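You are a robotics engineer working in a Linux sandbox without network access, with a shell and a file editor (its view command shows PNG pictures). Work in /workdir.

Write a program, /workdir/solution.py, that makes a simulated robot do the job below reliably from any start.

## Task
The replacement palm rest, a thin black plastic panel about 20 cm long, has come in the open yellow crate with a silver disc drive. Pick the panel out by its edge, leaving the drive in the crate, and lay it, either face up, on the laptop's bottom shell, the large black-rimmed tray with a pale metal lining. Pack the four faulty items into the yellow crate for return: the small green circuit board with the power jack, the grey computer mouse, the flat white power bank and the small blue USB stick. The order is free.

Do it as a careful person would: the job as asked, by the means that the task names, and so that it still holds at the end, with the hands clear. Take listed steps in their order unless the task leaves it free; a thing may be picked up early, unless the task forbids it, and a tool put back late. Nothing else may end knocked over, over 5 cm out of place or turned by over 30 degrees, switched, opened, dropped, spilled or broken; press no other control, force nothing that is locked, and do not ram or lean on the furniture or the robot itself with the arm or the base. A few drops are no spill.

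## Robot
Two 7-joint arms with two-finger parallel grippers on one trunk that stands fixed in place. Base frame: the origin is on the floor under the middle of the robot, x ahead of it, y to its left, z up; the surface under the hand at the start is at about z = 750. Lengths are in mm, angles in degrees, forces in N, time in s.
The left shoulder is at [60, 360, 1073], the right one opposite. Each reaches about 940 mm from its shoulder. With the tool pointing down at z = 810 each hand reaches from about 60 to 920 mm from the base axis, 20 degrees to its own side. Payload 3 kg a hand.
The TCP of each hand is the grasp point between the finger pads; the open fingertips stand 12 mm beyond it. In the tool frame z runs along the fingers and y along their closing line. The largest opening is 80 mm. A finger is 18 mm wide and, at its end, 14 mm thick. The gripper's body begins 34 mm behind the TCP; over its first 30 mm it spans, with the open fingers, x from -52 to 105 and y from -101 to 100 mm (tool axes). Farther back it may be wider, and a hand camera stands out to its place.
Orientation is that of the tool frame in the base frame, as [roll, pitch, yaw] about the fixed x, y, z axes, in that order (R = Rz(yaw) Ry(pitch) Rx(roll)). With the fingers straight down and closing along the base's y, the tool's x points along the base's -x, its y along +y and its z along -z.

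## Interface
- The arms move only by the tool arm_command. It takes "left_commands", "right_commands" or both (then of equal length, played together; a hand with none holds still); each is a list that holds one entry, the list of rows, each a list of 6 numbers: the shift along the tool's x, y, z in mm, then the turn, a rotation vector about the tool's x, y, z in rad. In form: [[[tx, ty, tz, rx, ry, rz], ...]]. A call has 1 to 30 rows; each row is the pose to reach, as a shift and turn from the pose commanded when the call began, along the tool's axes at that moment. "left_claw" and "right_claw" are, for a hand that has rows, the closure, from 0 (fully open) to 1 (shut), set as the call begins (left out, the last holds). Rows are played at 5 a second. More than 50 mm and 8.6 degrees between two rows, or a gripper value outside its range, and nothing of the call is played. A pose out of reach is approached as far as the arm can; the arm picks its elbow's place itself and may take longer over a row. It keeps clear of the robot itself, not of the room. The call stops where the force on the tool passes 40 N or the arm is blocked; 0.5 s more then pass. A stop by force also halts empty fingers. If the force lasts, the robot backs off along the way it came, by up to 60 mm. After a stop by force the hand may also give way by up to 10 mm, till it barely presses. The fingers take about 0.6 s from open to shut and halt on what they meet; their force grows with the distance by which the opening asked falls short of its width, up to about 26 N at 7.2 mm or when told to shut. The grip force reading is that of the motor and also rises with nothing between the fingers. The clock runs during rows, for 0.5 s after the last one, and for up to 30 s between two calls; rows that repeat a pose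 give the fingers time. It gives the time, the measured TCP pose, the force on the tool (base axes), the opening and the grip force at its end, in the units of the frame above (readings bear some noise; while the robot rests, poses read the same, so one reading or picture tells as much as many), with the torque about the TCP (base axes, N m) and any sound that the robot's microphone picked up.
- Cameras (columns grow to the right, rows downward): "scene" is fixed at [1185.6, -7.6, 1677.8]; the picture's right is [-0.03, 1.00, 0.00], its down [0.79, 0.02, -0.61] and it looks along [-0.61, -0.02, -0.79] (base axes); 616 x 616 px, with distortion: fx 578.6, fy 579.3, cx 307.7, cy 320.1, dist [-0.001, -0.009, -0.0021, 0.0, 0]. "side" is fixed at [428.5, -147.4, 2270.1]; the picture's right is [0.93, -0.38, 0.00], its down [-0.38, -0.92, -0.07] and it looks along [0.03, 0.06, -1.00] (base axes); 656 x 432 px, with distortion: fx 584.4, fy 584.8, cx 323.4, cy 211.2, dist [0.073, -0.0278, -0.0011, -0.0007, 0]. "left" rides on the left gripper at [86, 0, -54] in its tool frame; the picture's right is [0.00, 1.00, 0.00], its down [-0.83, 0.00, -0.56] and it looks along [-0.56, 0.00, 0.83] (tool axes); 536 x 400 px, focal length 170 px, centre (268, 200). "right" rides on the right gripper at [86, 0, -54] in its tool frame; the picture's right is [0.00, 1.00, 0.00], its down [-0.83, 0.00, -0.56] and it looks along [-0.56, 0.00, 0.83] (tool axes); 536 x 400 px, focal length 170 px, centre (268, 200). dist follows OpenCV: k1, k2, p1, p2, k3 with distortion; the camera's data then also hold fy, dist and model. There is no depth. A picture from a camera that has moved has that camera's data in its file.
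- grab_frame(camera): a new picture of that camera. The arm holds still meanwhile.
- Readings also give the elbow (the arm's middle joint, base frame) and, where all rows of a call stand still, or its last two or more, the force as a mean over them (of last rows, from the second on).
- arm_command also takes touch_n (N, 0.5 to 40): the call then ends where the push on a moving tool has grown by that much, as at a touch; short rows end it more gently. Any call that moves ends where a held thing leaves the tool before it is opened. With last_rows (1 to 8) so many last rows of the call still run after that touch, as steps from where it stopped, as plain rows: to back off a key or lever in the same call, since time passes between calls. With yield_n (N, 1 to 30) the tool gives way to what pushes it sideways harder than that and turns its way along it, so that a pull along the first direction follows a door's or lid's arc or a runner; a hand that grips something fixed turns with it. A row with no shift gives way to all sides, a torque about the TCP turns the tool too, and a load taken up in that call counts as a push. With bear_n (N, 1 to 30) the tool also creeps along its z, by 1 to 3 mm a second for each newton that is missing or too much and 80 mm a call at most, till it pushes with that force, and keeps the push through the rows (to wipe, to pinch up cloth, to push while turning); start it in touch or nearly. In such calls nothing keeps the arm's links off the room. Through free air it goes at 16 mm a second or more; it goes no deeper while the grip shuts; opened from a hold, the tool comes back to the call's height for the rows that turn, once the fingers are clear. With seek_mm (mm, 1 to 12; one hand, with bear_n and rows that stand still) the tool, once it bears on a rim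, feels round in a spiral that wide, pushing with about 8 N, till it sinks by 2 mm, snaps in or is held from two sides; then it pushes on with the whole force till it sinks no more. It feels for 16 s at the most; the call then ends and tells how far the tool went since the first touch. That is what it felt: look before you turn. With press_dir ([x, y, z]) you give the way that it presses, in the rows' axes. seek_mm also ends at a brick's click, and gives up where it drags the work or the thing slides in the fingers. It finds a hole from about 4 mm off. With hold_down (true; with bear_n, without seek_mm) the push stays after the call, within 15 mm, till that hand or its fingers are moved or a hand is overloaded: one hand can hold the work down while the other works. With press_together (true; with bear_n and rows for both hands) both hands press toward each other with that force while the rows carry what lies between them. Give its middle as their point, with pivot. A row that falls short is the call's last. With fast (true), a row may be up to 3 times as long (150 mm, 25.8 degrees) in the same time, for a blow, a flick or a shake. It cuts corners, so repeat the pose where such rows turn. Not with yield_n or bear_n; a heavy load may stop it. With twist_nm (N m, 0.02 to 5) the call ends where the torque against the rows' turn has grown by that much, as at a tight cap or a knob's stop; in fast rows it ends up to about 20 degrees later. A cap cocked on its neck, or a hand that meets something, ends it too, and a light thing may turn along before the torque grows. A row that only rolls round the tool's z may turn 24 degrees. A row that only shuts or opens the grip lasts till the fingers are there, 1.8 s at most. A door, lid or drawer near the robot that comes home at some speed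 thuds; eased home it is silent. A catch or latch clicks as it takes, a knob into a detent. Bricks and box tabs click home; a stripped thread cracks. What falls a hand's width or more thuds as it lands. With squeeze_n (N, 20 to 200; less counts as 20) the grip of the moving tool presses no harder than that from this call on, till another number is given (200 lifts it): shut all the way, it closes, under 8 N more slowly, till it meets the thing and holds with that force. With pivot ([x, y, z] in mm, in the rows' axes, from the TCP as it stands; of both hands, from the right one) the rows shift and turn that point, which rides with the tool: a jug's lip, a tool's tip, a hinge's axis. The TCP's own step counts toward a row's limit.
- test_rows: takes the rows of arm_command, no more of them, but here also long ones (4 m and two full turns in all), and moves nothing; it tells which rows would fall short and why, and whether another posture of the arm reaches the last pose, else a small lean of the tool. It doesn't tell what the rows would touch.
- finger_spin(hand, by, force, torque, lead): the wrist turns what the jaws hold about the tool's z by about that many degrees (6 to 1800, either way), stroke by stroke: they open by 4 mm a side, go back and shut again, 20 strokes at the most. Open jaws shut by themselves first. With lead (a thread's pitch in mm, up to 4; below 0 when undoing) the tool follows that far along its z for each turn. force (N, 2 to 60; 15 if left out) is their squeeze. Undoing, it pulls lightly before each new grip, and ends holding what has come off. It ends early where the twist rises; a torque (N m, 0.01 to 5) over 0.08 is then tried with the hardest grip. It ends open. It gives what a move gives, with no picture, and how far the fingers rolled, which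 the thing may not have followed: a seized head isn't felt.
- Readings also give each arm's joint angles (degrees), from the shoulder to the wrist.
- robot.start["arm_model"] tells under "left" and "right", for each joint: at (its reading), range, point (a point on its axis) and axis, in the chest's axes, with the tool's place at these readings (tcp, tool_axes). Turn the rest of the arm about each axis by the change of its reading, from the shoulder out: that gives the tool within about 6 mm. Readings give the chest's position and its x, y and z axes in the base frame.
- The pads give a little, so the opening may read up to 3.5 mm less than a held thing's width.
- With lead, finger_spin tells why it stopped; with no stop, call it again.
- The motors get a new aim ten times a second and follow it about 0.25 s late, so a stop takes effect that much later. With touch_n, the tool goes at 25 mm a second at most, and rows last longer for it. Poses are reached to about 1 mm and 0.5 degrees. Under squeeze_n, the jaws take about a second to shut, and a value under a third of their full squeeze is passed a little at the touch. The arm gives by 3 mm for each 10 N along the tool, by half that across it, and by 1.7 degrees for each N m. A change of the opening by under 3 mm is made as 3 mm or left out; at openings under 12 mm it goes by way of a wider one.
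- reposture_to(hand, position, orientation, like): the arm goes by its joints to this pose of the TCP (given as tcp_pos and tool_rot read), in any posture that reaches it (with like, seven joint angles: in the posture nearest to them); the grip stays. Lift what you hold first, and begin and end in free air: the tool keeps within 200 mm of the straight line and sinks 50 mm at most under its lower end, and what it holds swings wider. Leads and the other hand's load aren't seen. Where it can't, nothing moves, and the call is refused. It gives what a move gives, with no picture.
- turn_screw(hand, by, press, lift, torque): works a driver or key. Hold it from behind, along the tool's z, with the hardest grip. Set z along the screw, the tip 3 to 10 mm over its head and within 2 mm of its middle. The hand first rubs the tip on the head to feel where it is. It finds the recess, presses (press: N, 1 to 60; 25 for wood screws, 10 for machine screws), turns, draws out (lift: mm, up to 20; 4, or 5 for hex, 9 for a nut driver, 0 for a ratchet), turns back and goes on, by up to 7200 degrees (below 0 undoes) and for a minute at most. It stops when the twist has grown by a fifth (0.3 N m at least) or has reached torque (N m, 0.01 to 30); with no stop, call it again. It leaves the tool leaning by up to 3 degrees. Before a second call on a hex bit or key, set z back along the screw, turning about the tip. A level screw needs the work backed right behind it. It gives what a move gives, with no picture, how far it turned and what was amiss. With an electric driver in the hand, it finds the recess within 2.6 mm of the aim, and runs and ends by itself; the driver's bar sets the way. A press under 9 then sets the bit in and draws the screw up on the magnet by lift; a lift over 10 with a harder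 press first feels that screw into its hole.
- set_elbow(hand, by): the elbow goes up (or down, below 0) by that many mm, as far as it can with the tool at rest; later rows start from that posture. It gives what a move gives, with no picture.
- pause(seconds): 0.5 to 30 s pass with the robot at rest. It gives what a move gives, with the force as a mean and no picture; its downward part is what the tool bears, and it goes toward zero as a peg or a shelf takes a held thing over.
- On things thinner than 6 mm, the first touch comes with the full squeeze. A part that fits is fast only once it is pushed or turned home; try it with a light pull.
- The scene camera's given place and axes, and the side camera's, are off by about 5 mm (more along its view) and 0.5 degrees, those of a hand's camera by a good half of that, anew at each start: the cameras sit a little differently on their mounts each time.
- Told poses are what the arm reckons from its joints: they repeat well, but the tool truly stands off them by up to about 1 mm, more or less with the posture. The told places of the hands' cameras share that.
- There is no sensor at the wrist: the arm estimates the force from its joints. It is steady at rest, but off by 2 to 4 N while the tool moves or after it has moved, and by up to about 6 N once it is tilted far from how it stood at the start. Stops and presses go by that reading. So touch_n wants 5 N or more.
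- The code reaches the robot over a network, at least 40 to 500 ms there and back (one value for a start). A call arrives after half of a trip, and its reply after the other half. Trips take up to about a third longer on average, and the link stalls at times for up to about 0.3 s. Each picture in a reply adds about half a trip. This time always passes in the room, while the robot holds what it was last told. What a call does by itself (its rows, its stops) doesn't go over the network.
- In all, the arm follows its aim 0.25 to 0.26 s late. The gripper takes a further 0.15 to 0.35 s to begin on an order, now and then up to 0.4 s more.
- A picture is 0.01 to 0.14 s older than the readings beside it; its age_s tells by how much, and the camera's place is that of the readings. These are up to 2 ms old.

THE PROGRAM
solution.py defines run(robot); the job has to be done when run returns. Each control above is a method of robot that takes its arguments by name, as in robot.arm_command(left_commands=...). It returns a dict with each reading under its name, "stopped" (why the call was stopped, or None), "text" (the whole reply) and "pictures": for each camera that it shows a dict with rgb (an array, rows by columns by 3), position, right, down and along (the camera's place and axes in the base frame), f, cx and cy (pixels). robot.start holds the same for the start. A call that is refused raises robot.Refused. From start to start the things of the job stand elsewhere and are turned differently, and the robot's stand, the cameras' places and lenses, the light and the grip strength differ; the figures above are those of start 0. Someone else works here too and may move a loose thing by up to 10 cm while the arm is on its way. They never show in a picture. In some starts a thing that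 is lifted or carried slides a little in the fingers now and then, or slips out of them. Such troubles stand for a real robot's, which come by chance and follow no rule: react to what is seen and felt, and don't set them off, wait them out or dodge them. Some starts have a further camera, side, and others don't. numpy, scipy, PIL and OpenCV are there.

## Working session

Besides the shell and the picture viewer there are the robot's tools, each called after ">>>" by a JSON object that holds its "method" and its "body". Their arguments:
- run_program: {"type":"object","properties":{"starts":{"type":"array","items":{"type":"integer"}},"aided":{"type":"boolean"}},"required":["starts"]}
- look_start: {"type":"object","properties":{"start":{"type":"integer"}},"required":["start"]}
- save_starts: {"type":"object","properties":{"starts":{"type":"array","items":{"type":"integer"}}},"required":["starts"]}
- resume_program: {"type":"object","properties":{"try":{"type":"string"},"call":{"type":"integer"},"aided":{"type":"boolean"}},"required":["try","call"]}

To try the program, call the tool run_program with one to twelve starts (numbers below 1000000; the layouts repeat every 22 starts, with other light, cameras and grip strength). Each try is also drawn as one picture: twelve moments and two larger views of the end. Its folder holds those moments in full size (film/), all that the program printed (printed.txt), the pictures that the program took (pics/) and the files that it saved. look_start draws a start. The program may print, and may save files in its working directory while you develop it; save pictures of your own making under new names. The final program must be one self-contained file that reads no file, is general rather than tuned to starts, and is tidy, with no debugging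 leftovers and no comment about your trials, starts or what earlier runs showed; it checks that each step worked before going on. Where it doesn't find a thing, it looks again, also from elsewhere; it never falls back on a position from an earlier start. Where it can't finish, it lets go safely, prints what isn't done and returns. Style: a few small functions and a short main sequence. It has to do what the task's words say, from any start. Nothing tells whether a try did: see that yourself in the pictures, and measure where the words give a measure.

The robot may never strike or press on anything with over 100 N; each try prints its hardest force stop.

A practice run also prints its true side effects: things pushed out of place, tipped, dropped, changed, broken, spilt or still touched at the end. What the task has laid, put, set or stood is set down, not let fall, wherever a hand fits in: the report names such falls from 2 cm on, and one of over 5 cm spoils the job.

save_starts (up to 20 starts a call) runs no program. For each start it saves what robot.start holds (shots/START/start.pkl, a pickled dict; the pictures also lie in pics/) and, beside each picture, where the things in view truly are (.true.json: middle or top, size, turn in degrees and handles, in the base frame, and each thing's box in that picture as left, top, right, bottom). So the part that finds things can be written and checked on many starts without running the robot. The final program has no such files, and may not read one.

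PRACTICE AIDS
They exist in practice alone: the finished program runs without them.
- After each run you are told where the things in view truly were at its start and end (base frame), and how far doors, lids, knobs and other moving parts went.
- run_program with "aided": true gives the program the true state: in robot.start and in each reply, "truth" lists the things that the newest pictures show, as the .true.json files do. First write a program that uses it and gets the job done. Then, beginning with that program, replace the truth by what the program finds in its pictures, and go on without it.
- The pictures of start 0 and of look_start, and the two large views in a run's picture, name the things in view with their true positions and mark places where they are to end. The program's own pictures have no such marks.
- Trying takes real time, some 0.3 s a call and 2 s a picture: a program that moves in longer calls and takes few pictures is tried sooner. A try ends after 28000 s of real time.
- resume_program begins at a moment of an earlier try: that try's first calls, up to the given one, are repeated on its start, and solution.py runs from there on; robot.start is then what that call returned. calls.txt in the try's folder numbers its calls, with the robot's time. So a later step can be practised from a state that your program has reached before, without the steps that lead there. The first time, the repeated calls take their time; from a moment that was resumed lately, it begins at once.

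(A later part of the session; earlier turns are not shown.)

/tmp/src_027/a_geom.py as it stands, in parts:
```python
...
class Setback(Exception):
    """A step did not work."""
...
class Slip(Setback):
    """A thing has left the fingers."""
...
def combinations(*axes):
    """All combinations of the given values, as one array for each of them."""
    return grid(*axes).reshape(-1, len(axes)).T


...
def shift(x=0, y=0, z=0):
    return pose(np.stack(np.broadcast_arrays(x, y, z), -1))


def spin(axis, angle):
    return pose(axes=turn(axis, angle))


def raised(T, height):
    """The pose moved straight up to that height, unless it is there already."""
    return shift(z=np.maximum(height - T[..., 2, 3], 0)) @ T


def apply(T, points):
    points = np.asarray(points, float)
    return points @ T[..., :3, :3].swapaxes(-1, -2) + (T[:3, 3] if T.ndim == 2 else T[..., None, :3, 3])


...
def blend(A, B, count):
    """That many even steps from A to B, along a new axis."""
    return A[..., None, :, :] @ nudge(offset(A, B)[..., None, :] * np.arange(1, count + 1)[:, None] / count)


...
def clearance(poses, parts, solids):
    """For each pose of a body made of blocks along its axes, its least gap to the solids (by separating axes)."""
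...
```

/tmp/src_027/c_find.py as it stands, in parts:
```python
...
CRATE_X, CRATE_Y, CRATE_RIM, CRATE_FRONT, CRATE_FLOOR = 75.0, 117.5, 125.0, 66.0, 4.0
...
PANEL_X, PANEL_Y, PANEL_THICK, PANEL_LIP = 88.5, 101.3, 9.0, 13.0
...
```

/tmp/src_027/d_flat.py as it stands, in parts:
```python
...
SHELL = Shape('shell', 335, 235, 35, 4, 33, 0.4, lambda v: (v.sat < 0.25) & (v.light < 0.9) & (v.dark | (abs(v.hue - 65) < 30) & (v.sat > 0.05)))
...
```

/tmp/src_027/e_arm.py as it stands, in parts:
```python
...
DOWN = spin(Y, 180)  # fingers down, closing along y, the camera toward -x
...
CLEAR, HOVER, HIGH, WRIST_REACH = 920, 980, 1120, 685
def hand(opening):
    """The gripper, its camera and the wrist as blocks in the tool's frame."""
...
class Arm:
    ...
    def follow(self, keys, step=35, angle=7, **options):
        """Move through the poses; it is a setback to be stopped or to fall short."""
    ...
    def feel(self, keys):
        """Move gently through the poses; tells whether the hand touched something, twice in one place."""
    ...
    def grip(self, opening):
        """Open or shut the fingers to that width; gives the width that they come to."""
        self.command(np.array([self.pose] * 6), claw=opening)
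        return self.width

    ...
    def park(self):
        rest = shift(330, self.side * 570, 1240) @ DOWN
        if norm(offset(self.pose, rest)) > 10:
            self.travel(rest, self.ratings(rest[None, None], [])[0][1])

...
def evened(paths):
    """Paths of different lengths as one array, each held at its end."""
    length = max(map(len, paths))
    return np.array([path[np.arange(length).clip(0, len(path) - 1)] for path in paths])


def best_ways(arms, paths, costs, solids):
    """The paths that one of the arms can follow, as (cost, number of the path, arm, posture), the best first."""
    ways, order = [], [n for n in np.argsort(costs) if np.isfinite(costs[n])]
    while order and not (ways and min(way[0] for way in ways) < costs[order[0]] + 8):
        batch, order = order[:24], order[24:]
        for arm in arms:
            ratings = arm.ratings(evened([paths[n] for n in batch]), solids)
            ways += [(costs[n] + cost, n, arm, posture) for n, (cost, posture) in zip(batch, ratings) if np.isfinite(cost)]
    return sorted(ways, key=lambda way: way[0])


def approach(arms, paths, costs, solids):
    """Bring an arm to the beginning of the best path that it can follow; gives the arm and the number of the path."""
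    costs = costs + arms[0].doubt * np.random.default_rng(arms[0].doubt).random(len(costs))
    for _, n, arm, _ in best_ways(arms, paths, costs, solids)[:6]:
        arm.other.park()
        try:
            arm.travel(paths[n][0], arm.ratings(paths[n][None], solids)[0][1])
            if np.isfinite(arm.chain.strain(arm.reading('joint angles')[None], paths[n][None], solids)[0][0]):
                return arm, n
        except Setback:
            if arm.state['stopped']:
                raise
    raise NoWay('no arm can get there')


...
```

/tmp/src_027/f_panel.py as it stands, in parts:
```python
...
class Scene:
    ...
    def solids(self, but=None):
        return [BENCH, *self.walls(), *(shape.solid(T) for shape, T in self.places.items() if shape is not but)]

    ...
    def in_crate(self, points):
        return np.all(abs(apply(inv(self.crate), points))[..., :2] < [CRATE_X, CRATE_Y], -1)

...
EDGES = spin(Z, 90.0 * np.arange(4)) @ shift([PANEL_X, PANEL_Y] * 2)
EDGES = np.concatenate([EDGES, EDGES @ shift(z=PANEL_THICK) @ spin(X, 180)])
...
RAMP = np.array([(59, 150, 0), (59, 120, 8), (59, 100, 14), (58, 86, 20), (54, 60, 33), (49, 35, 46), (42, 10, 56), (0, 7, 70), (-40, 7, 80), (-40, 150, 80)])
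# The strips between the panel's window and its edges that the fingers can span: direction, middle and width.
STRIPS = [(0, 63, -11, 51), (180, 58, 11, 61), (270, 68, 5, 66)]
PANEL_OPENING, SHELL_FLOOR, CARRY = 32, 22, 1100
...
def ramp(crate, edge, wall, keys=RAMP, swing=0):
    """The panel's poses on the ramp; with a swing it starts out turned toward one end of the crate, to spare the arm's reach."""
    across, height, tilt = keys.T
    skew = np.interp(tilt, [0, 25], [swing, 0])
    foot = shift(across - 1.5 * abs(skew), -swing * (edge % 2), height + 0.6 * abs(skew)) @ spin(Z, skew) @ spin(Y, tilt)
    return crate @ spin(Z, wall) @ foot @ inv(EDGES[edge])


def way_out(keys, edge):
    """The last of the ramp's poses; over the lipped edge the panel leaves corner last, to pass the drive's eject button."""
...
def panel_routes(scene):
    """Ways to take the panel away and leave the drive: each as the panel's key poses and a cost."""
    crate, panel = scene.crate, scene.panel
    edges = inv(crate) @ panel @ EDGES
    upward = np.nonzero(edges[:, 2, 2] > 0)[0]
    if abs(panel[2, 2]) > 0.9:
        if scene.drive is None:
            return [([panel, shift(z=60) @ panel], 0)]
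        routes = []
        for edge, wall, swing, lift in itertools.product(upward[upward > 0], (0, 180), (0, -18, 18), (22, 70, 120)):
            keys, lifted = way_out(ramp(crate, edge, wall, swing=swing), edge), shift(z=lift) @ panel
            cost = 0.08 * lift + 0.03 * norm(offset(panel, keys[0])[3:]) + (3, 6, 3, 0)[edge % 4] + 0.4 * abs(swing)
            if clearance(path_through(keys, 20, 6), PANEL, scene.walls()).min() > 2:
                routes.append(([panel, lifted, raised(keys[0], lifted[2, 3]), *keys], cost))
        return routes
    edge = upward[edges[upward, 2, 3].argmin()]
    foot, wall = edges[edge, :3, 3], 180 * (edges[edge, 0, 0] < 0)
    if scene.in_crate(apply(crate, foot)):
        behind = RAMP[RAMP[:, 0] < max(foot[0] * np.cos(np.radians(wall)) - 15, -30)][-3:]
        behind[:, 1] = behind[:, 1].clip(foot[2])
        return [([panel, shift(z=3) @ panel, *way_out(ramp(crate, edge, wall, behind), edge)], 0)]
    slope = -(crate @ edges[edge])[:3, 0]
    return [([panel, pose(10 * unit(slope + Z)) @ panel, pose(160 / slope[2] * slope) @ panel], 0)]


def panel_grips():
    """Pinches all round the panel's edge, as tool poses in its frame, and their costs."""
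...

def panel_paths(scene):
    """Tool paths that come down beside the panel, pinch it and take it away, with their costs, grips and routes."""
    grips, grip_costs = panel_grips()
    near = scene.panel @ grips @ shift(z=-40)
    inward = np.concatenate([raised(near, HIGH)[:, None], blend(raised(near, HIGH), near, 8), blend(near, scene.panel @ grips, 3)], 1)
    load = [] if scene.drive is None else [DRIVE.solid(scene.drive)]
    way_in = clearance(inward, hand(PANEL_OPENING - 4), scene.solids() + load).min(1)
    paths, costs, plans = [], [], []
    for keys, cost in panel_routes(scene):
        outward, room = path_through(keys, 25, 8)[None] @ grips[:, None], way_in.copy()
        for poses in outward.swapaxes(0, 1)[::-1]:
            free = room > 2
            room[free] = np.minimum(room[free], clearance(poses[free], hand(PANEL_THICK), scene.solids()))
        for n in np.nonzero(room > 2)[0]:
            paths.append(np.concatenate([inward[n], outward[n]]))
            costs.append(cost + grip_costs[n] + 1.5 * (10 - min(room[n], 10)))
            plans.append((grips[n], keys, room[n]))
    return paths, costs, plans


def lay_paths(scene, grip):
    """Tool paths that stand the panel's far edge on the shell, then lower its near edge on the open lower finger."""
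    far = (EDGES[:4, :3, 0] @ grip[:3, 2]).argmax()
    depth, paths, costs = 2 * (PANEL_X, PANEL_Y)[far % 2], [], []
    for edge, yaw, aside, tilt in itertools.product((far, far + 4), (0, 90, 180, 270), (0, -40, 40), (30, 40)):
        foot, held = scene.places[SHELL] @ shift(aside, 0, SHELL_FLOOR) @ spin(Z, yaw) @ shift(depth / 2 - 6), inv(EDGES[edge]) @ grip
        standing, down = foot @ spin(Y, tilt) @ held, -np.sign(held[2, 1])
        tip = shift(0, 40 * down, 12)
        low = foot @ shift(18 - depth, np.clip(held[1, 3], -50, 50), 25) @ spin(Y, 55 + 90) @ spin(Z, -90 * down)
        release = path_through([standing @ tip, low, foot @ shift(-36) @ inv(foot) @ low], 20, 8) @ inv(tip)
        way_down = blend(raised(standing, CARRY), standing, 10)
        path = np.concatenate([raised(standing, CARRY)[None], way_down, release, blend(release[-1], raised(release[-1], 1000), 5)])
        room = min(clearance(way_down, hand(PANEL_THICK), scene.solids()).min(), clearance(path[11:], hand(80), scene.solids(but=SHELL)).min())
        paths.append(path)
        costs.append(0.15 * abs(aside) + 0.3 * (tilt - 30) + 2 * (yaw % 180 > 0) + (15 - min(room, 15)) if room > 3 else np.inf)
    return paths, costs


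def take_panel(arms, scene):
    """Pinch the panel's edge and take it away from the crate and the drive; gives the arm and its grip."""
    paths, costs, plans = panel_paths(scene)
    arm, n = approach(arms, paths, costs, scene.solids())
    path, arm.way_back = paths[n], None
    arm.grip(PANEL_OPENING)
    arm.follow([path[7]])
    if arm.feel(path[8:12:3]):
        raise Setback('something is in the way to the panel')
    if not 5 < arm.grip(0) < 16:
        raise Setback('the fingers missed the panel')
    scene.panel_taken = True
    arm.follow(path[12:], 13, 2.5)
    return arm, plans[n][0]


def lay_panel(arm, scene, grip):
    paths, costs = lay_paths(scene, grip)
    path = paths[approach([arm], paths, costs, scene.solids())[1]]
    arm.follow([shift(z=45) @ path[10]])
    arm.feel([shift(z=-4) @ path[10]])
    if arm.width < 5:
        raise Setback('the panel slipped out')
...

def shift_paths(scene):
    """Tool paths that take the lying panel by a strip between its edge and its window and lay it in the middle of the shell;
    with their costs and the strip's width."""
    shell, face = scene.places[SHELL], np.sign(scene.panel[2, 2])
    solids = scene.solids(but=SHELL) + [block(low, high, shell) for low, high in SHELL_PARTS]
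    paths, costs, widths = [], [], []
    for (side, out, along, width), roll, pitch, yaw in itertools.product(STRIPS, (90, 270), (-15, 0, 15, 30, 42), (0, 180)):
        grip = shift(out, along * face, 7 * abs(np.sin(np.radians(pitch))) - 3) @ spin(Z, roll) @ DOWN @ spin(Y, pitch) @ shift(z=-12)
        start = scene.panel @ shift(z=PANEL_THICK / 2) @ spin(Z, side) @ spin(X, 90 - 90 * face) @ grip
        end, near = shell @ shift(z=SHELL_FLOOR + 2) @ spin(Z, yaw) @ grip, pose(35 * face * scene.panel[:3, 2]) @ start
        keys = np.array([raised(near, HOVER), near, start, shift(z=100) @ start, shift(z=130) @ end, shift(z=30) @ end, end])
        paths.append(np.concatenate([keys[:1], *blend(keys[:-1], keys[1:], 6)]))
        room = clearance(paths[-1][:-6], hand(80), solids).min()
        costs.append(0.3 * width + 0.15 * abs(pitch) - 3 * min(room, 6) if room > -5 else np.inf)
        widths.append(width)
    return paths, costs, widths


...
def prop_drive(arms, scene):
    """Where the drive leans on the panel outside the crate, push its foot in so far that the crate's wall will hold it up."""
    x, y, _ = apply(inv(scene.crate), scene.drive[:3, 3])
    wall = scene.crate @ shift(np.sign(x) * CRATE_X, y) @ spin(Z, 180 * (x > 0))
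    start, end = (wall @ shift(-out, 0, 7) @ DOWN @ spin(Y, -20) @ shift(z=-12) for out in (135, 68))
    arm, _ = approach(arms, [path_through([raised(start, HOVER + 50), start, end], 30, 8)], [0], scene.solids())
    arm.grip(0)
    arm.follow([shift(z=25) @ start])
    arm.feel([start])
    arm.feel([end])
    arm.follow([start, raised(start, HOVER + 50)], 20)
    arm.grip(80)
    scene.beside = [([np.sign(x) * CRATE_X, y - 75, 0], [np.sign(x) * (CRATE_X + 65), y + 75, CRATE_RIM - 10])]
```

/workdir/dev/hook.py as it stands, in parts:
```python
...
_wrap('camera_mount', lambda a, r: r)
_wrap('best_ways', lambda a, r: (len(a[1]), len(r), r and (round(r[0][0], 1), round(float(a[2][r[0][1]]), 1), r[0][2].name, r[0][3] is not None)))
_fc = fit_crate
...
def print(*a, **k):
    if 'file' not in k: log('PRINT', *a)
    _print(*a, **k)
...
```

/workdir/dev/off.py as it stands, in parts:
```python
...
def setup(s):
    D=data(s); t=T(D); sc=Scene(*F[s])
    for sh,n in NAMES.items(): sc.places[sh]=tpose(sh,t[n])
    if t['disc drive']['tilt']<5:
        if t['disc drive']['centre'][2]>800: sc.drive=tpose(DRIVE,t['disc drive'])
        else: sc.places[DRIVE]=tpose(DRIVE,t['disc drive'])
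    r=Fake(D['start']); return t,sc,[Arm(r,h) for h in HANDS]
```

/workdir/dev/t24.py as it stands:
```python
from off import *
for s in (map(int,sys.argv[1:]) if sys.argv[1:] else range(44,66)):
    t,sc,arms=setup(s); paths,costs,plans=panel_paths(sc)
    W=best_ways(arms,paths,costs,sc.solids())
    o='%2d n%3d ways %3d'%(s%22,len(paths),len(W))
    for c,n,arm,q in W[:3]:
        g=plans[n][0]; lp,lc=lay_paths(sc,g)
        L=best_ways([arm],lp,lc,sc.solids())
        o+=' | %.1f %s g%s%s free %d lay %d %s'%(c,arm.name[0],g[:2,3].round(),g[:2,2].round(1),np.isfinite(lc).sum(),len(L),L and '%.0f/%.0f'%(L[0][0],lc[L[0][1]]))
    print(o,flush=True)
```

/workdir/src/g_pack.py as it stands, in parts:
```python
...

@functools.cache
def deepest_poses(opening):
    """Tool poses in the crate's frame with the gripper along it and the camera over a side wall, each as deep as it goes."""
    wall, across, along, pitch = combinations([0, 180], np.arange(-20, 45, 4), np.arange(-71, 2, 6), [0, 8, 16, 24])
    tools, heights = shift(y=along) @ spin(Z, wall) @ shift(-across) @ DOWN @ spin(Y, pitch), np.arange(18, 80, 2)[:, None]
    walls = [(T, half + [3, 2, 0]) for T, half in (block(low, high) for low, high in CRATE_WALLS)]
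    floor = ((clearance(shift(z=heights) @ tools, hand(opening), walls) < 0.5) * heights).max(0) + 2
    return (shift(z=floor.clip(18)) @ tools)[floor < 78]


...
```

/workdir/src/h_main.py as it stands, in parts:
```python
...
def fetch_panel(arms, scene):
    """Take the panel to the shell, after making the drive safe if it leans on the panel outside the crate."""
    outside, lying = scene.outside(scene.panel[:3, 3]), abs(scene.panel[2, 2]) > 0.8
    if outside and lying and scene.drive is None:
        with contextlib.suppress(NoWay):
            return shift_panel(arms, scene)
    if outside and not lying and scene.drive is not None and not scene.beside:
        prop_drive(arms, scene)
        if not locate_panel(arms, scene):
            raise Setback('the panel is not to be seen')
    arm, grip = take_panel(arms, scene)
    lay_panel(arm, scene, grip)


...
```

```bash
cd /workdir; python - <<'E'
import re
s=open('src/f_panel.py').read()
a=s.index('def lay_paths'); b=s.index('def shift_paths')
new='''def lay_paths(scene, grip):
    """Tool paths that stand the panel's far edge on the shell, lower its near edge on the open lower finger
    and draw that out, ever steeper; and their costs."""
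    far = (EDGES[:4, :3, 0] @ grip[:3, 2]).argmax()
    face, yaw, aside, tilt, skew = combinations([0, 4], [0, 90, 180, 270], [0, -45, 45], [30, 40], [0, -25, 25])
    depth, held = 2 * (PANEL_X, PANEL_Y)[far % 2], inv(EDGES[far + face.astype(int)]) @ grip
    foot, down = scene.places[SHELL] @ shift(aside, 0, SHELL_FLOOR) @ spin(Z, yaw) @ shift(depth / 2 - 4), -np.sign(held[:, 2, 1])
    standing, tip = foot @ spin(Y, tilt) @ held, shift(0, 40 * down, 12)
    low, out = (foot @ shift(under - depth, held[:, 1, 3].clip(-70, 70), 25) @ spin(Z, skew) @ spin(Y, 90 + pitch) @ spin(Z, -90 * down)
                for under, pitch in ((18, 55), (-22, 78)))
    way_down = np.concatenate([raised(standing, CARRY)[:, None], blend(raised(standing, CARRY), standing, 10)], 1)
    release = np.concatenate([blend(standing @ tip, low, 8), blend(low, out, 4), blend(out, shift(z=70) @ out, 2)], 1) @ inv(tip)[:, None]
    room = np.minimum(clearance(way_down, hand(PANEL_THICK), scene.solids()).min(1), clearance(release, hand(80), scene.solids(but=SHELL)).min(1))
    costs = 0.1 * abs(aside) + 0.3 * (tilt - 30) + 2 * (yaw % 180 > 0) + 0.15 * abs(skew) + (15 - room).clip(0)
    return np.concatenate([way_down, release], 1), np.where(room > 3, costs, np.inf)


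def take_panel(arms, scene):
    """Pinch the panel's edge so that it can be laid down later, and take it away from the crate and the drive; gives the arm and its grip."""
    paths, costs, grips = panel_paths(scene)
    arm, n = approach(arms, paths, costs, scene.solids(), lambda arm, n: best_ways([arm], *lay_paths(scene, grips[n]), scene.solids()))
    path, arm.way_back = paths[n], None
    arm.grip(PANEL_OPENING)
    arm.follow([path[7]])
    if arm.feel(path[8:12:3]):
        raise Setback('something is in the way to the panel')
    if not 5 < arm.grip(0) < 16:
        raise Setback('the fingers missed the panel')
    scene.panel_taken = True
    arm.follow(path[12:], 13, 2.5)
    return arm, grips[n]


def lay_panel(arm, scene, grip):
    paths, costs = lay_paths(scene, grip)
    path = paths[approach([arm], paths, costs, scene.solids())[1]]
    arm.follow([shift(z=45) @ path[10]])
    arm.feel([shift(z=-4) @ path[10]])
    if arm.width < 5:
        raise Slip('the panel slipped out')
    arm.grip(80)
    arm.follow(path[11:], 8, 3)


'''
s=s[:a]+new+s[b:]
s=s.replace('''with their costs, grips and routes."""''','''with their costs and grips."""')'''[:-2])
s=s.replace("paths, costs, plans = [], [], []","paths, costs, holds = [], [], []").replace("plans.append((grips[n], keys, room[n]))","holds.append(grips[n])").replace("return paths, costs, plans","return paths, costs, holds")
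old=s[s.index("    if scene.in_crate(apply(crate, foot)):"):s.index("    slope = -(crate")]
s=s.replace(old,'''    if scene.in_crate(apply(crate, foot)):
        keys = RAMP[-2:].copy() if scene.drive is None else np.vstack([SHOVE, RAMP[-3:]])
        keys[:, 1] = keys[:, 1].clip(foot[2])
        return [([panel, shift(z=3) @ panel, *way_out(ramp(crate, edge, wall, keys), edge)], 0)]
''')
s=s.replace("# The strips between","# The same for first shoving the foot of a drive that already stands in the crate to the far wall.\nSHOVE = (50, 7, 52)\n# The strips between")
old=s[s.index("    start, end = (wall @"):]
s=s.replace(old,'''    lean = np.array([20, 15, 10])
    starts, ends = (wall @ shift(-out, 0, 7) @ DOWN @ spin(Y, -lean) @ shift(z=-12) for out in (135, 68))
    tops = raised(starts, HOVER + 50)
    scene.beside = [([np.sign(x) * CRATE_X, y - 75, 0], [np.sign(x) * (CRATE_X + 65), y + 75, CRATE_RIM - 10])]
    arm, n = approach(arms, np.concatenate([tops[:, None], blend(tops, starts, 9), blend(starts, ends, 3)], 1), 3 * (20 - lean), scene.solids())
    arm.grip(0)
    arm.follow([shift(z=25) @ starts[n]])
    arm.feel([starts[n]])
    arm.feel([ends[n]])
    arm.follow([starts[n], tops[n]], 20)
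    arm.grip(80)
''')
open('src/f_panel.py','w').write(s)
s=open('src/e_arm.py').read()
s=s.replace('''def approach(arms, paths, costs, solids):
    """Bring an arm to the beginning of the best path that it can follow; gives the arm and the number of the path."""''','''def approach(arms, paths, costs, solids, suits=lambda arm, n: True):
    """Bring an arm to the beginning of the best path that it can follow and that suits; gives the arm and the number of the path."""''')
s=s.replace('''    for _, n, arm, _ in best_ways(arms, paths, costs, solids)[:6]:
''','''    for arm, n in itertools.islice(((arm, n) for _, n, arm, _ in best_ways(arms, paths, costs, solids) if suits(arm, n)), 6):
''')
open('src/e_arm.py','w').write(s)
E
sed -i 's/plans\[n\]\[0\]/plans[n]/' dev/t24.py; cd dev; python - <<'E'
s=open('t24.py').read()
s=s.replace("L=best_ways([arm],lp,lc,sc.solids())","t0=time.time(); L=best_ways([arm],lp,lc,sc.solids())").replace("'%.0f/%.0f'%(L[0][0],lc[L[0][1]]))","'%.0f/%.0f'%(L[0][0],lc[L[0][1]]))+' %.1fs'%(time.time()-t0)").replace(" free %d","%.0s")
open('t24.py','w').write(s)
E
python t24.py 44 46 48 50 52 54 56 58 60 62 64 > /tmp/a & python t24.py 45 47 49 51 53 55 57 59 61 63 65 >/tmp/b; wait; cat /tmp/a /tmp/b | sort -n
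```

```text
 0 n1126 ways   8 | 24.4 r g[ 45. -90.][-0.3  0.9] lay 2 12/7 0.1s | 25.8 r g[ 30. -90.][-0.3  0.9] lay 4 15/6 0.1s | 29.3 r g[ 15. -90.][-0.3  0.9] lay 13 21/12 0.2s
 1 n142 ways  16 | 8.7 r g[ -0. -90.][-0.3  0.9] lay 6 7/3 0.1s | 10.2 r g[ 15. -90.][-0.2  1. ] lay 6 6/2 0.1s | 11.1 r g[ -0. -90.][-0.2  1. ] lay 9 5/2 0.1s
 2 n2747 ways  91 | 17.1 l g[30. 90.][-0.5 -0.9] lay 1 12/5 0.1s | 21.8 l g[60. 90.][-0.3 -0.9] lay 2 13/6 0.1s | 22.5 l g[45. 90.][-0.3 -0.9] lay 1 14/6 0.1s
 3 n3093 ways  26 | 31.0 l g[78. 90.][-0.6 -0.8] lay 2 15/6 0.1s | 32.1 l g[78. 75.][-0.9 -0.5] lay 6 15/3 0.1s | 32.4 l g[78. 90.][-0.9 -0.3] lay 6 9/3 0.1s
 4 n2066 ways  54 | 37.9 l g[ 0. 90.][-0. -1.] lay 6 3/0 0.1s | 38.5 l g[15. 90.][-0. -1.] lay 6 3/0 0.1s | 38.9 l g[-30.  90.][-0.2 -1. ] lay 8 4/2 0.1s
 5 n3016 ways  23 | 21.1 l g[78. 75.][-1.  0.] lay 9 5/3 0.1s | 25.4 l g[75. 90.][ 0.2 -1. ] lay 5 7/2 0.1s | 26.1 l g[ 0. 90.][-0.2 -1. ] lay 7 5/2 0.1s
 6 n1355 ways   9 | 17.4 r g[ 30. -90.][-0.2  1. ] lay 14 17/3 0.2s | 17.6 r g[ 45. -90.][-0.3  0.9] lay 1 12/6 0.1s | 17.8 r g[ 45. -90.][-0.2  1. ] lay 8 12/6 0.1s
 7 n3431 ways  44 | 18.4 r g[78. 75.][-1.  0.] lay 7 6/3 0.1s | 18.5 l g[78. 75.][-1.  0.] lay 10 8/3 0.1s | 36.3 r g[60. 90.][-0. -1.] lay 11 4/0 0.1s
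 8 n3514 ways  29 | 17.8 l g[15. 90.][-0.3 -0.9] lay 6 8/2 0.1s | 17.9 l g[15. 90.][-0.2 -1. ] lay 7 5/2 0.1s | 18.2 l g[30. 90.][-0.2 -1. ] lay 7 6/2 0.1s
 9 n3830 ways  26 | 25.9 l g[78. 45.][-0.9 -0.5] lay 10 25/3 0.3s | 26.4 l g[78. 60.][-0.9 -0.5] lay 11 25/3 0.3s | 26.7 l g[78. 30.][-0.9 -0.5] lay 9 25/3 0.3s
10 n390 ways  29 | 1.2 l g[78.  0.][-1.  0.] lay 7 17/5 0.1s | 1.6 r g[78.  0.][-1.  0.] lay 5 12/5 0.1s | 2.1 l g[ 78. -15.][-1.  0.] lay 10 19/6 0.2s
11 n254 ways  37 | 1.9 r g[ 0. 90.][-0. -1.] lay 9 2/0 0.1s | 2.8 r g[15. 90.][-0. -1.] lay 8 2/0 0.1s | 2.8 r g[-15.  90.][-0. -1.] lay 9 2/0 0.1s
12 n294 ways  42 | 1.5 r g[ 0. 90.][-0. -1.] lay 11 4/0 0.1s | 2.4 r g[15. 90.][-0. -1.] lay 10 5/0 0.1s | 2.4 r g[-15.  90.][-0. -1.] lay 10 4/0 0.1s
13 n2098 ways   9 | 17.6 r g[ 30. -90.][-0.3  0.9] lay 4 8/6 0.1s | 20.5 r g[ 45. -90.][-0.2  1. ] lay 6 6/2 0.1s | 21.5 r g[ 30. -90.][-0.2  1. ] lay 5 6/2 0.1s
14 n1518 ways  21 | 17.7 l g[30. 90.][-0.5 -0.9] lay 1 17/8 0.1s | 17.8 l g[45. 90.][-0.5 -0.9] lay 2 15/11 0.3s | 21.8 l g[45. 90.][-0.3 -0.9] lay 2 15/11 0.3s
15 n284 ways  32 | 2.5 l g[78.  0.][-1.  0.] lay 10 6/3 0.1s | 2.6 r g[78.  0.][-1.  0.] lay 7 5/3 0.1s | 3.3 l g[ 78. -15.][-1.  0.] lay 9 7/3 0.1s
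16 n178 ways  30 | 1.4 l g[78.  0.][-1.  0.] lay 5 7/3 0.1s | 1.7 r g[78.  0.][-1.  0.] lay 5 7/3 0.1s | 2.3 l g[ 78. -15.][-1.  0.] lay 4 8/3 0.1s
17 n1601 ways  15 | 32.6 r g[ 78. -90.][-0.8  0.6] lay 7 8/3 0.1s | 33.7 r g[ 78. -90.][-1.   0.2] lay 4 6/3 0.1s | 35.7 r g[ 78. -90.][-0.9  0.5] lay 8 7/3 0.1s
18 n601 ways  11 | 44.1 r g[-75. -90.][-0.3  0.9] lay 3 6/3 0.1s | 47.7 r g[-75. -90.][-0.3  0.9] lay 3 6/3 0.1s | 51.9 r g[-75. -90.][-0.3  0.9] lay 3 6/3 0.1s
19 n300 ways  27 | 1.5 r g[78.  0.][-1.  0.] lay 7 37/16 0.2s | 1.7 l g[78.  0.][-1.  0.] lay 7 33/16 0.2s | 2.4 r g[78. 15.][-1.  0.] lay 2 48/19 0.2s
20 n3093 ways   5 | 23.8 l g[78. 75.][-0.9 -0.3] lay 5 14/3 0.1s | 27.3 l g[78. 75.][-1.  -0.2] lay 6 8/3 0.1s | 39.3 l g[78. 90.][-1.  -0.2] lay 6 8/3 0.1s
21 n2929 ways  33 | 9.2 r g[ 0. 90.][ 0.2 -1. ] lay 6 4/2 0.1s | 10.2 r g[15. 90.][ 0.2 -1. ] lay 6 4/2 0.1s | 10.2 r g[ 0. 90.][-0. -1.] lay 7 2/0 0.1s
```

```bash
cd /workdir; python - <<'E'
s=open('src/e_arm.py').read()
a=s.index('def best_ways'); b=s.index('        arm.other.park()')
s=s[:a]+'''def best_ways(arms, paths, costs, solids, sequel=None):
    """The paths that one of the arms can follow, as (cost, number of the path, arm), the best first;
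    sequel gives the cost of what that arm then has to do."""
    ways, order = [], [n for n in np.argsort(costs) if np.isfinite(costs[n])]
    while order and not (ways and ways[0][0] < costs[order[0]] + 8):
        batch, order = order[:24], order[24:]
        for arm in arms:
            ratings = arm.ratings(evened([paths[n] for n in batch]), solids)
            ways += [(costs[n] + cost + (sequel(arm, n) if sequel else 0), n, arm) for n, (cost, _) in zip(batch, ratings) if np.isfinite(cost)]
        ways = sorted((way for way in ways if np.isfinite(way[0])), key=lambda way: way[0])
    return ways


def approach(arms, paths, costs, solids, sequel=None):
    """Bring an arm to the beginning of the best path that it can follow; gives the arm and the number of the path."""
    costs = costs + arms[0].doubt * np.random.default_rng(arms[0].doubt).random(len(costs))
    for _, n, arm in best_ways(arms, paths, costs, solids, sequel)[:6]:
'''+s[b:]
open('src/e_arm.py','w').write(s)
s=open('src/f_panel.py').read()
s=s.replace('''    paths, costs, grips = panel_paths(scene)
    arm, n = approach(arms, paths, costs, scene.solids(), lambda arm, n: best_ways([arm], *lay_paths(scene, grips[n]), scene.solids()))
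''','''    @functools.cache
    def laying(arm, hold):
        ways = best_ways([arm], *lay_paths(scene, grips[hold]), scene.solids())
        return max(ways[0][0] - 10, 0) if ways else np.inf

    grips, grip_costs = panel_grips()
    paths, costs, holds = panel_paths(scene, grips)
    arm, n = approach(arms, paths, costs + grip_costs[holds], scene.solids(), lambda arm, n: laying(arm, holds[n]))
''').replace("    return arm, grips[n]\n","    return arm, grips[holds[n]]\n")
s=s.replace('''def panel_paths(scene):
    """Tool paths that come down beside the panel, pinch it and take it away, with their costs and grips."""
    grips, grip_costs = panel_grips()
''','''def panel_paths(scene, grips):
    """Tool paths that come down beside the panel, pinch it and take it away, with their costs and the numbers of their grips."""
''').replace("costs.append(cost + grip_costs[n] + 1.5","costs.append(cost + 1.5").replace("holds.append(grips[n])","holds.append(n)")
open('src/f_panel.py','w').write(s)
s=open('src/h_main.py').read()
s=s.replace('''        prop_drive(arms, scene)
        if not''','''        with contextlib.suppress(NoWay):
            prop_drive(arms, scene)
        if not''')
open('src/h_main.py','w').write(s)
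s=open('dev/hook.py').read()
s=s.replace("r[0][2].name, r[0][3] is not None)","r[0][2].name)")
open('dev/hook.py','w').write(s)
E
grep -n "def panel_paths" -A3 src/f_panel.py; cat > dev/t24.py <<'E'
from off import *
import env
class Stop(Exception): pass
def plan(sc,arms):
    def ap(arms,paths,costs,solids,sequel=None):
        raise Stop(best_ways(arms,paths,costs,solids,sequel),paths,costs,sequel)
    env.approach=ap
    try: take_panel(arms,sc)
    except Stop as e: return e.args
if __name__=='__main__':
  for s in (map(int,sys.argv[1:]) if sys.argv[1:] else range(44,66)):
    t,sc,arms=setup(s); t0=time.time(); W,paths,costs,seq=plan(sc,arms)
    o='%2d n%3d ways %3d %.1fs'%(s%22,len(paths),len(W),time.time()-t0)
    for c,n,arm in W[:3]:
        g=inv(sc.panel)@paths[n][11]
        o+=' | %.1f/%.1f %s g%s%s lay %.0f'%(c,costs[n],arm.name[0],g[:2,3].round(),g[:2,2].round(1),seq(arm,n))
    print(o,flush=True)
E
cd dev; python t24.py 44 46 48 50 52 54 56 58 60 62 64 > /tmp/a & python t24.py 45 47 49 51 53 55 57 59 61 63 65 >/tmp/b; wait; cat /tmp/a /tmp/b | sort -n
```

```text
105:def panel_paths(scene, grips):
106-    """Tool paths that come down beside the panel, pinch it and take it away, with their costs and the numbers of their grips."""
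107-    near = scene.panel @ grips @ shift(z=-40)
108-    inward = np.concatenate([raised(near, HIGH)[:, None], blend(raised(near, HIGH), near, 8), blend(near, scene.panel @ grips, 3)], 1)
 0 n1126 ways  19 6.7s | 26.0/14.6 r g[ 45. -90.][-0.3  0.9] lay 2 | 26.8/17.9 r g[ 30. -90.][-0.5  0.9] lay 3 | 26.9/16.9 r g[ 60. -90.][-0.5  0.9] lay 5
 1 n142 ways  16 2.5s | 8.7/2.9 r g[ -0. -90.][-0.3  0.9] lay 0 | 10.2/2.4 r g[ 15. -90.][-0.2  1. ] lay 0 | 11.1/1.5 r g[ -0. -90.][-0.2  1. ] lay 0
 2 n2747 ways 135 17.3s | 19.1/8.7 l g[30. 90.][-0.5 -0.9] lay 2 | 20.5/10.5 l g[60. 90.][-0.5 -0.9] lay 3 | 20.9/9.6 l g[45. 90.][-0.5 -0.9] lay 4
 3 n3093 ways  27 22.6s | 32.4/14.3 l g[77. 90.][-0.9 -0.3] lay 0 | 33.5/17.0 l g[78. 75.][-0.9 -0.3] lay 0 | 33.8/18.4 l g[69. 75.][-0.9 -0.3] lay 0
 4 n2066 ways  54 27.1s | 37.9/14.5 l g[-0. 90.][-0. -1.] lay 0 | 38.5/15.4 l g[15. 90.][-0. -1.] lay 0 | 38.9/13.9 l g[-30.  90.][-0.2 -1. ] lay 0
 5 n3016 ways  23 8.0s | 21.1/12.6 l g[78. 75.][-1.  0.] lay 0 | 25.4/10.2 l g[75. 90.][ 0.2 -1. ] lay 0 | 26.1/8.7 l g[ 0. 90.][-0.2 -1. ] lay 0
 6 n1355 ways   9 4.9s | 19.7/12.4 r g[ 15. -90.][-0.2  1. ] lay 1 | 19.8/13.6 r g[ 45. -90.][-0.3  0.9] lay 2 | 20.2/12.2 r g[ 45. -90.][-0.2  1. ] lay 2
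 7 n3431 ways  44 8.9s | 18.4/11.6 r g[78. 75.][-1. -0.] lay 0 | 18.5/11.6 l g[78. 75.][-1. -0.] lay 0 | 36.3/8.1 r g[60. 90.][-0. -1.] lay 0
 8 n3514 ways  29 8.2s | 17.8/6.9 l g[15. 90.][-0.3 -0.9] lay 0 | 17.9/5.5 l g[15. 90.][-0.2 -1. ] lay 0 | 18.2/6.4 l g[30. 90.][-0.2 -1. ] lay 0
 9 n3830 ways  97 41.8s | 34.8/14.8 l g[-15.  90.][ 0.3 -0.9] lay 1 | 35.8/13.9 l g[ 0. 90.][ 0.3 -0.9] lay 4 | 36.0/15.7 l g[-30.  90.][ 0.3 -0.9] lay 0
10 n390 ways  29 5.5s | 2.5/0.9 r g[ 77. -15.][-1. -0.] lay 0 | 2.6/0.9 r g[ 15. -90.][0. 1.] lay 0 | 2.8/0.9 l g[78. 15.][-1. -0.] lay 1
11 n254 ways  37 4.9s | 1.9/0.0 r g[ 0. 90.][-0. -1.] lay 0 | 2.8/0.9 r g[15. 90.][-0. -1.] lay 0 | 2.8/0.9 r g[-15.  90.][-0. -1.] lay 0
12 n294 ways  42 5.8s | 1.5/0.0 r g[ 0. 90.][-0. -1.] lay 0 | 2.4/0.9 r g[15. 90.][-0. -1.] lay 0 | 2.4/0.9 r g[-15.  90.][-0. -1.] lay 0
13 n2098 ways   9 4.2s | 17.6/13.3 r g[ 30. -90.][-0.3  0.9] lay 0 | 20.5/12.8 r g[ 45. -90.][-0.2  1. ] lay 0 | 21.5/11.9 r g[ 30. -90.][-0.2  1. ] lay 0
14 n1518 ways  55 11.5s | 23.0/9.7 l g[45. 90.][-0.5 -0.9] lay 5 | 24.3/8.8 l g[30. 90.][-0.5 -0.9] lay 7 | 27.1/8.4 l g[45. 90.][-0.3 -0.9] lay 5
15 n284 ways  32 4.0s | 2.5/0.9 l g[78.  0.][-1. -0.] lay 0 | 2.6/0.9 r g[78.  0.][-1. -0.] lay 0 | 3.3/1.7 l g[ 78. -15.][-1. -0.] lay 0
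16 n178 ways  30 3.9s | 1.4/0.0 l g[77.  0.][-1.  0.] lay 0 | 1.7/0.0 r g[77. -0.][-1.  0.] lay 0 | 2.3/0.9 l g[ 77. -15.][-1.  0.] lay 0
17 n1601 ways  15 6.4s | 32.6/25.6 r g[ 77. -90.][-0.8  0.6] lay 0 | 33.7/24.9 r g[ 77. -90.][-1.   0.2] lay 0 | 35.7/23.9 r g[ 78. -90.][-0.9  0.5] lay 0
18 n601 ways  11 6.7s | 44.1/25.4 r g[-75. -90.][-0.3  0.9] lay 0 | 47.7/32.1 r g[-75. -90.][-0.3  0.9] lay 0 | 51.9/35.9 r g[-75. -90.][-0.3  0.9] lay 0
19 n300 ways  55 15.0s | 5.2/3.6 l g[77. 60.][-1. -0.] lay 0 | 6.9/2.7 l g[78. 45.][-1. -0.] lay 2 | 8.3/3.6 r g[ 77. -60.][-1. -0.] lay 3
20 n3093 ways  11 15.9s | 27.3/14.3 l g[78. 75.][-1.  -0.2] lay 0 | 28.3/16.7 l g[78. 75.][-0.9 -0.3] lay 4 | 28.7/17.5 l g[78. 90.][-1.  -0.2] lay 0
21 n2929 ways  33 8.3s | 9.2/3.3 r g[ 0. 90.][ 0.2 -1. ] lay 0 | 10.2/4.2 r g[15. 90.][ 0.2 -1. ] lay 0 | 10.2/1.8 r g[ 0. 90.][-0. -1.] lay 0
```

```bash
cd /workdir; ./mk src/*.py dev/hook.py; cp -r src /tmp/src_029
```

```text
(no output)
```

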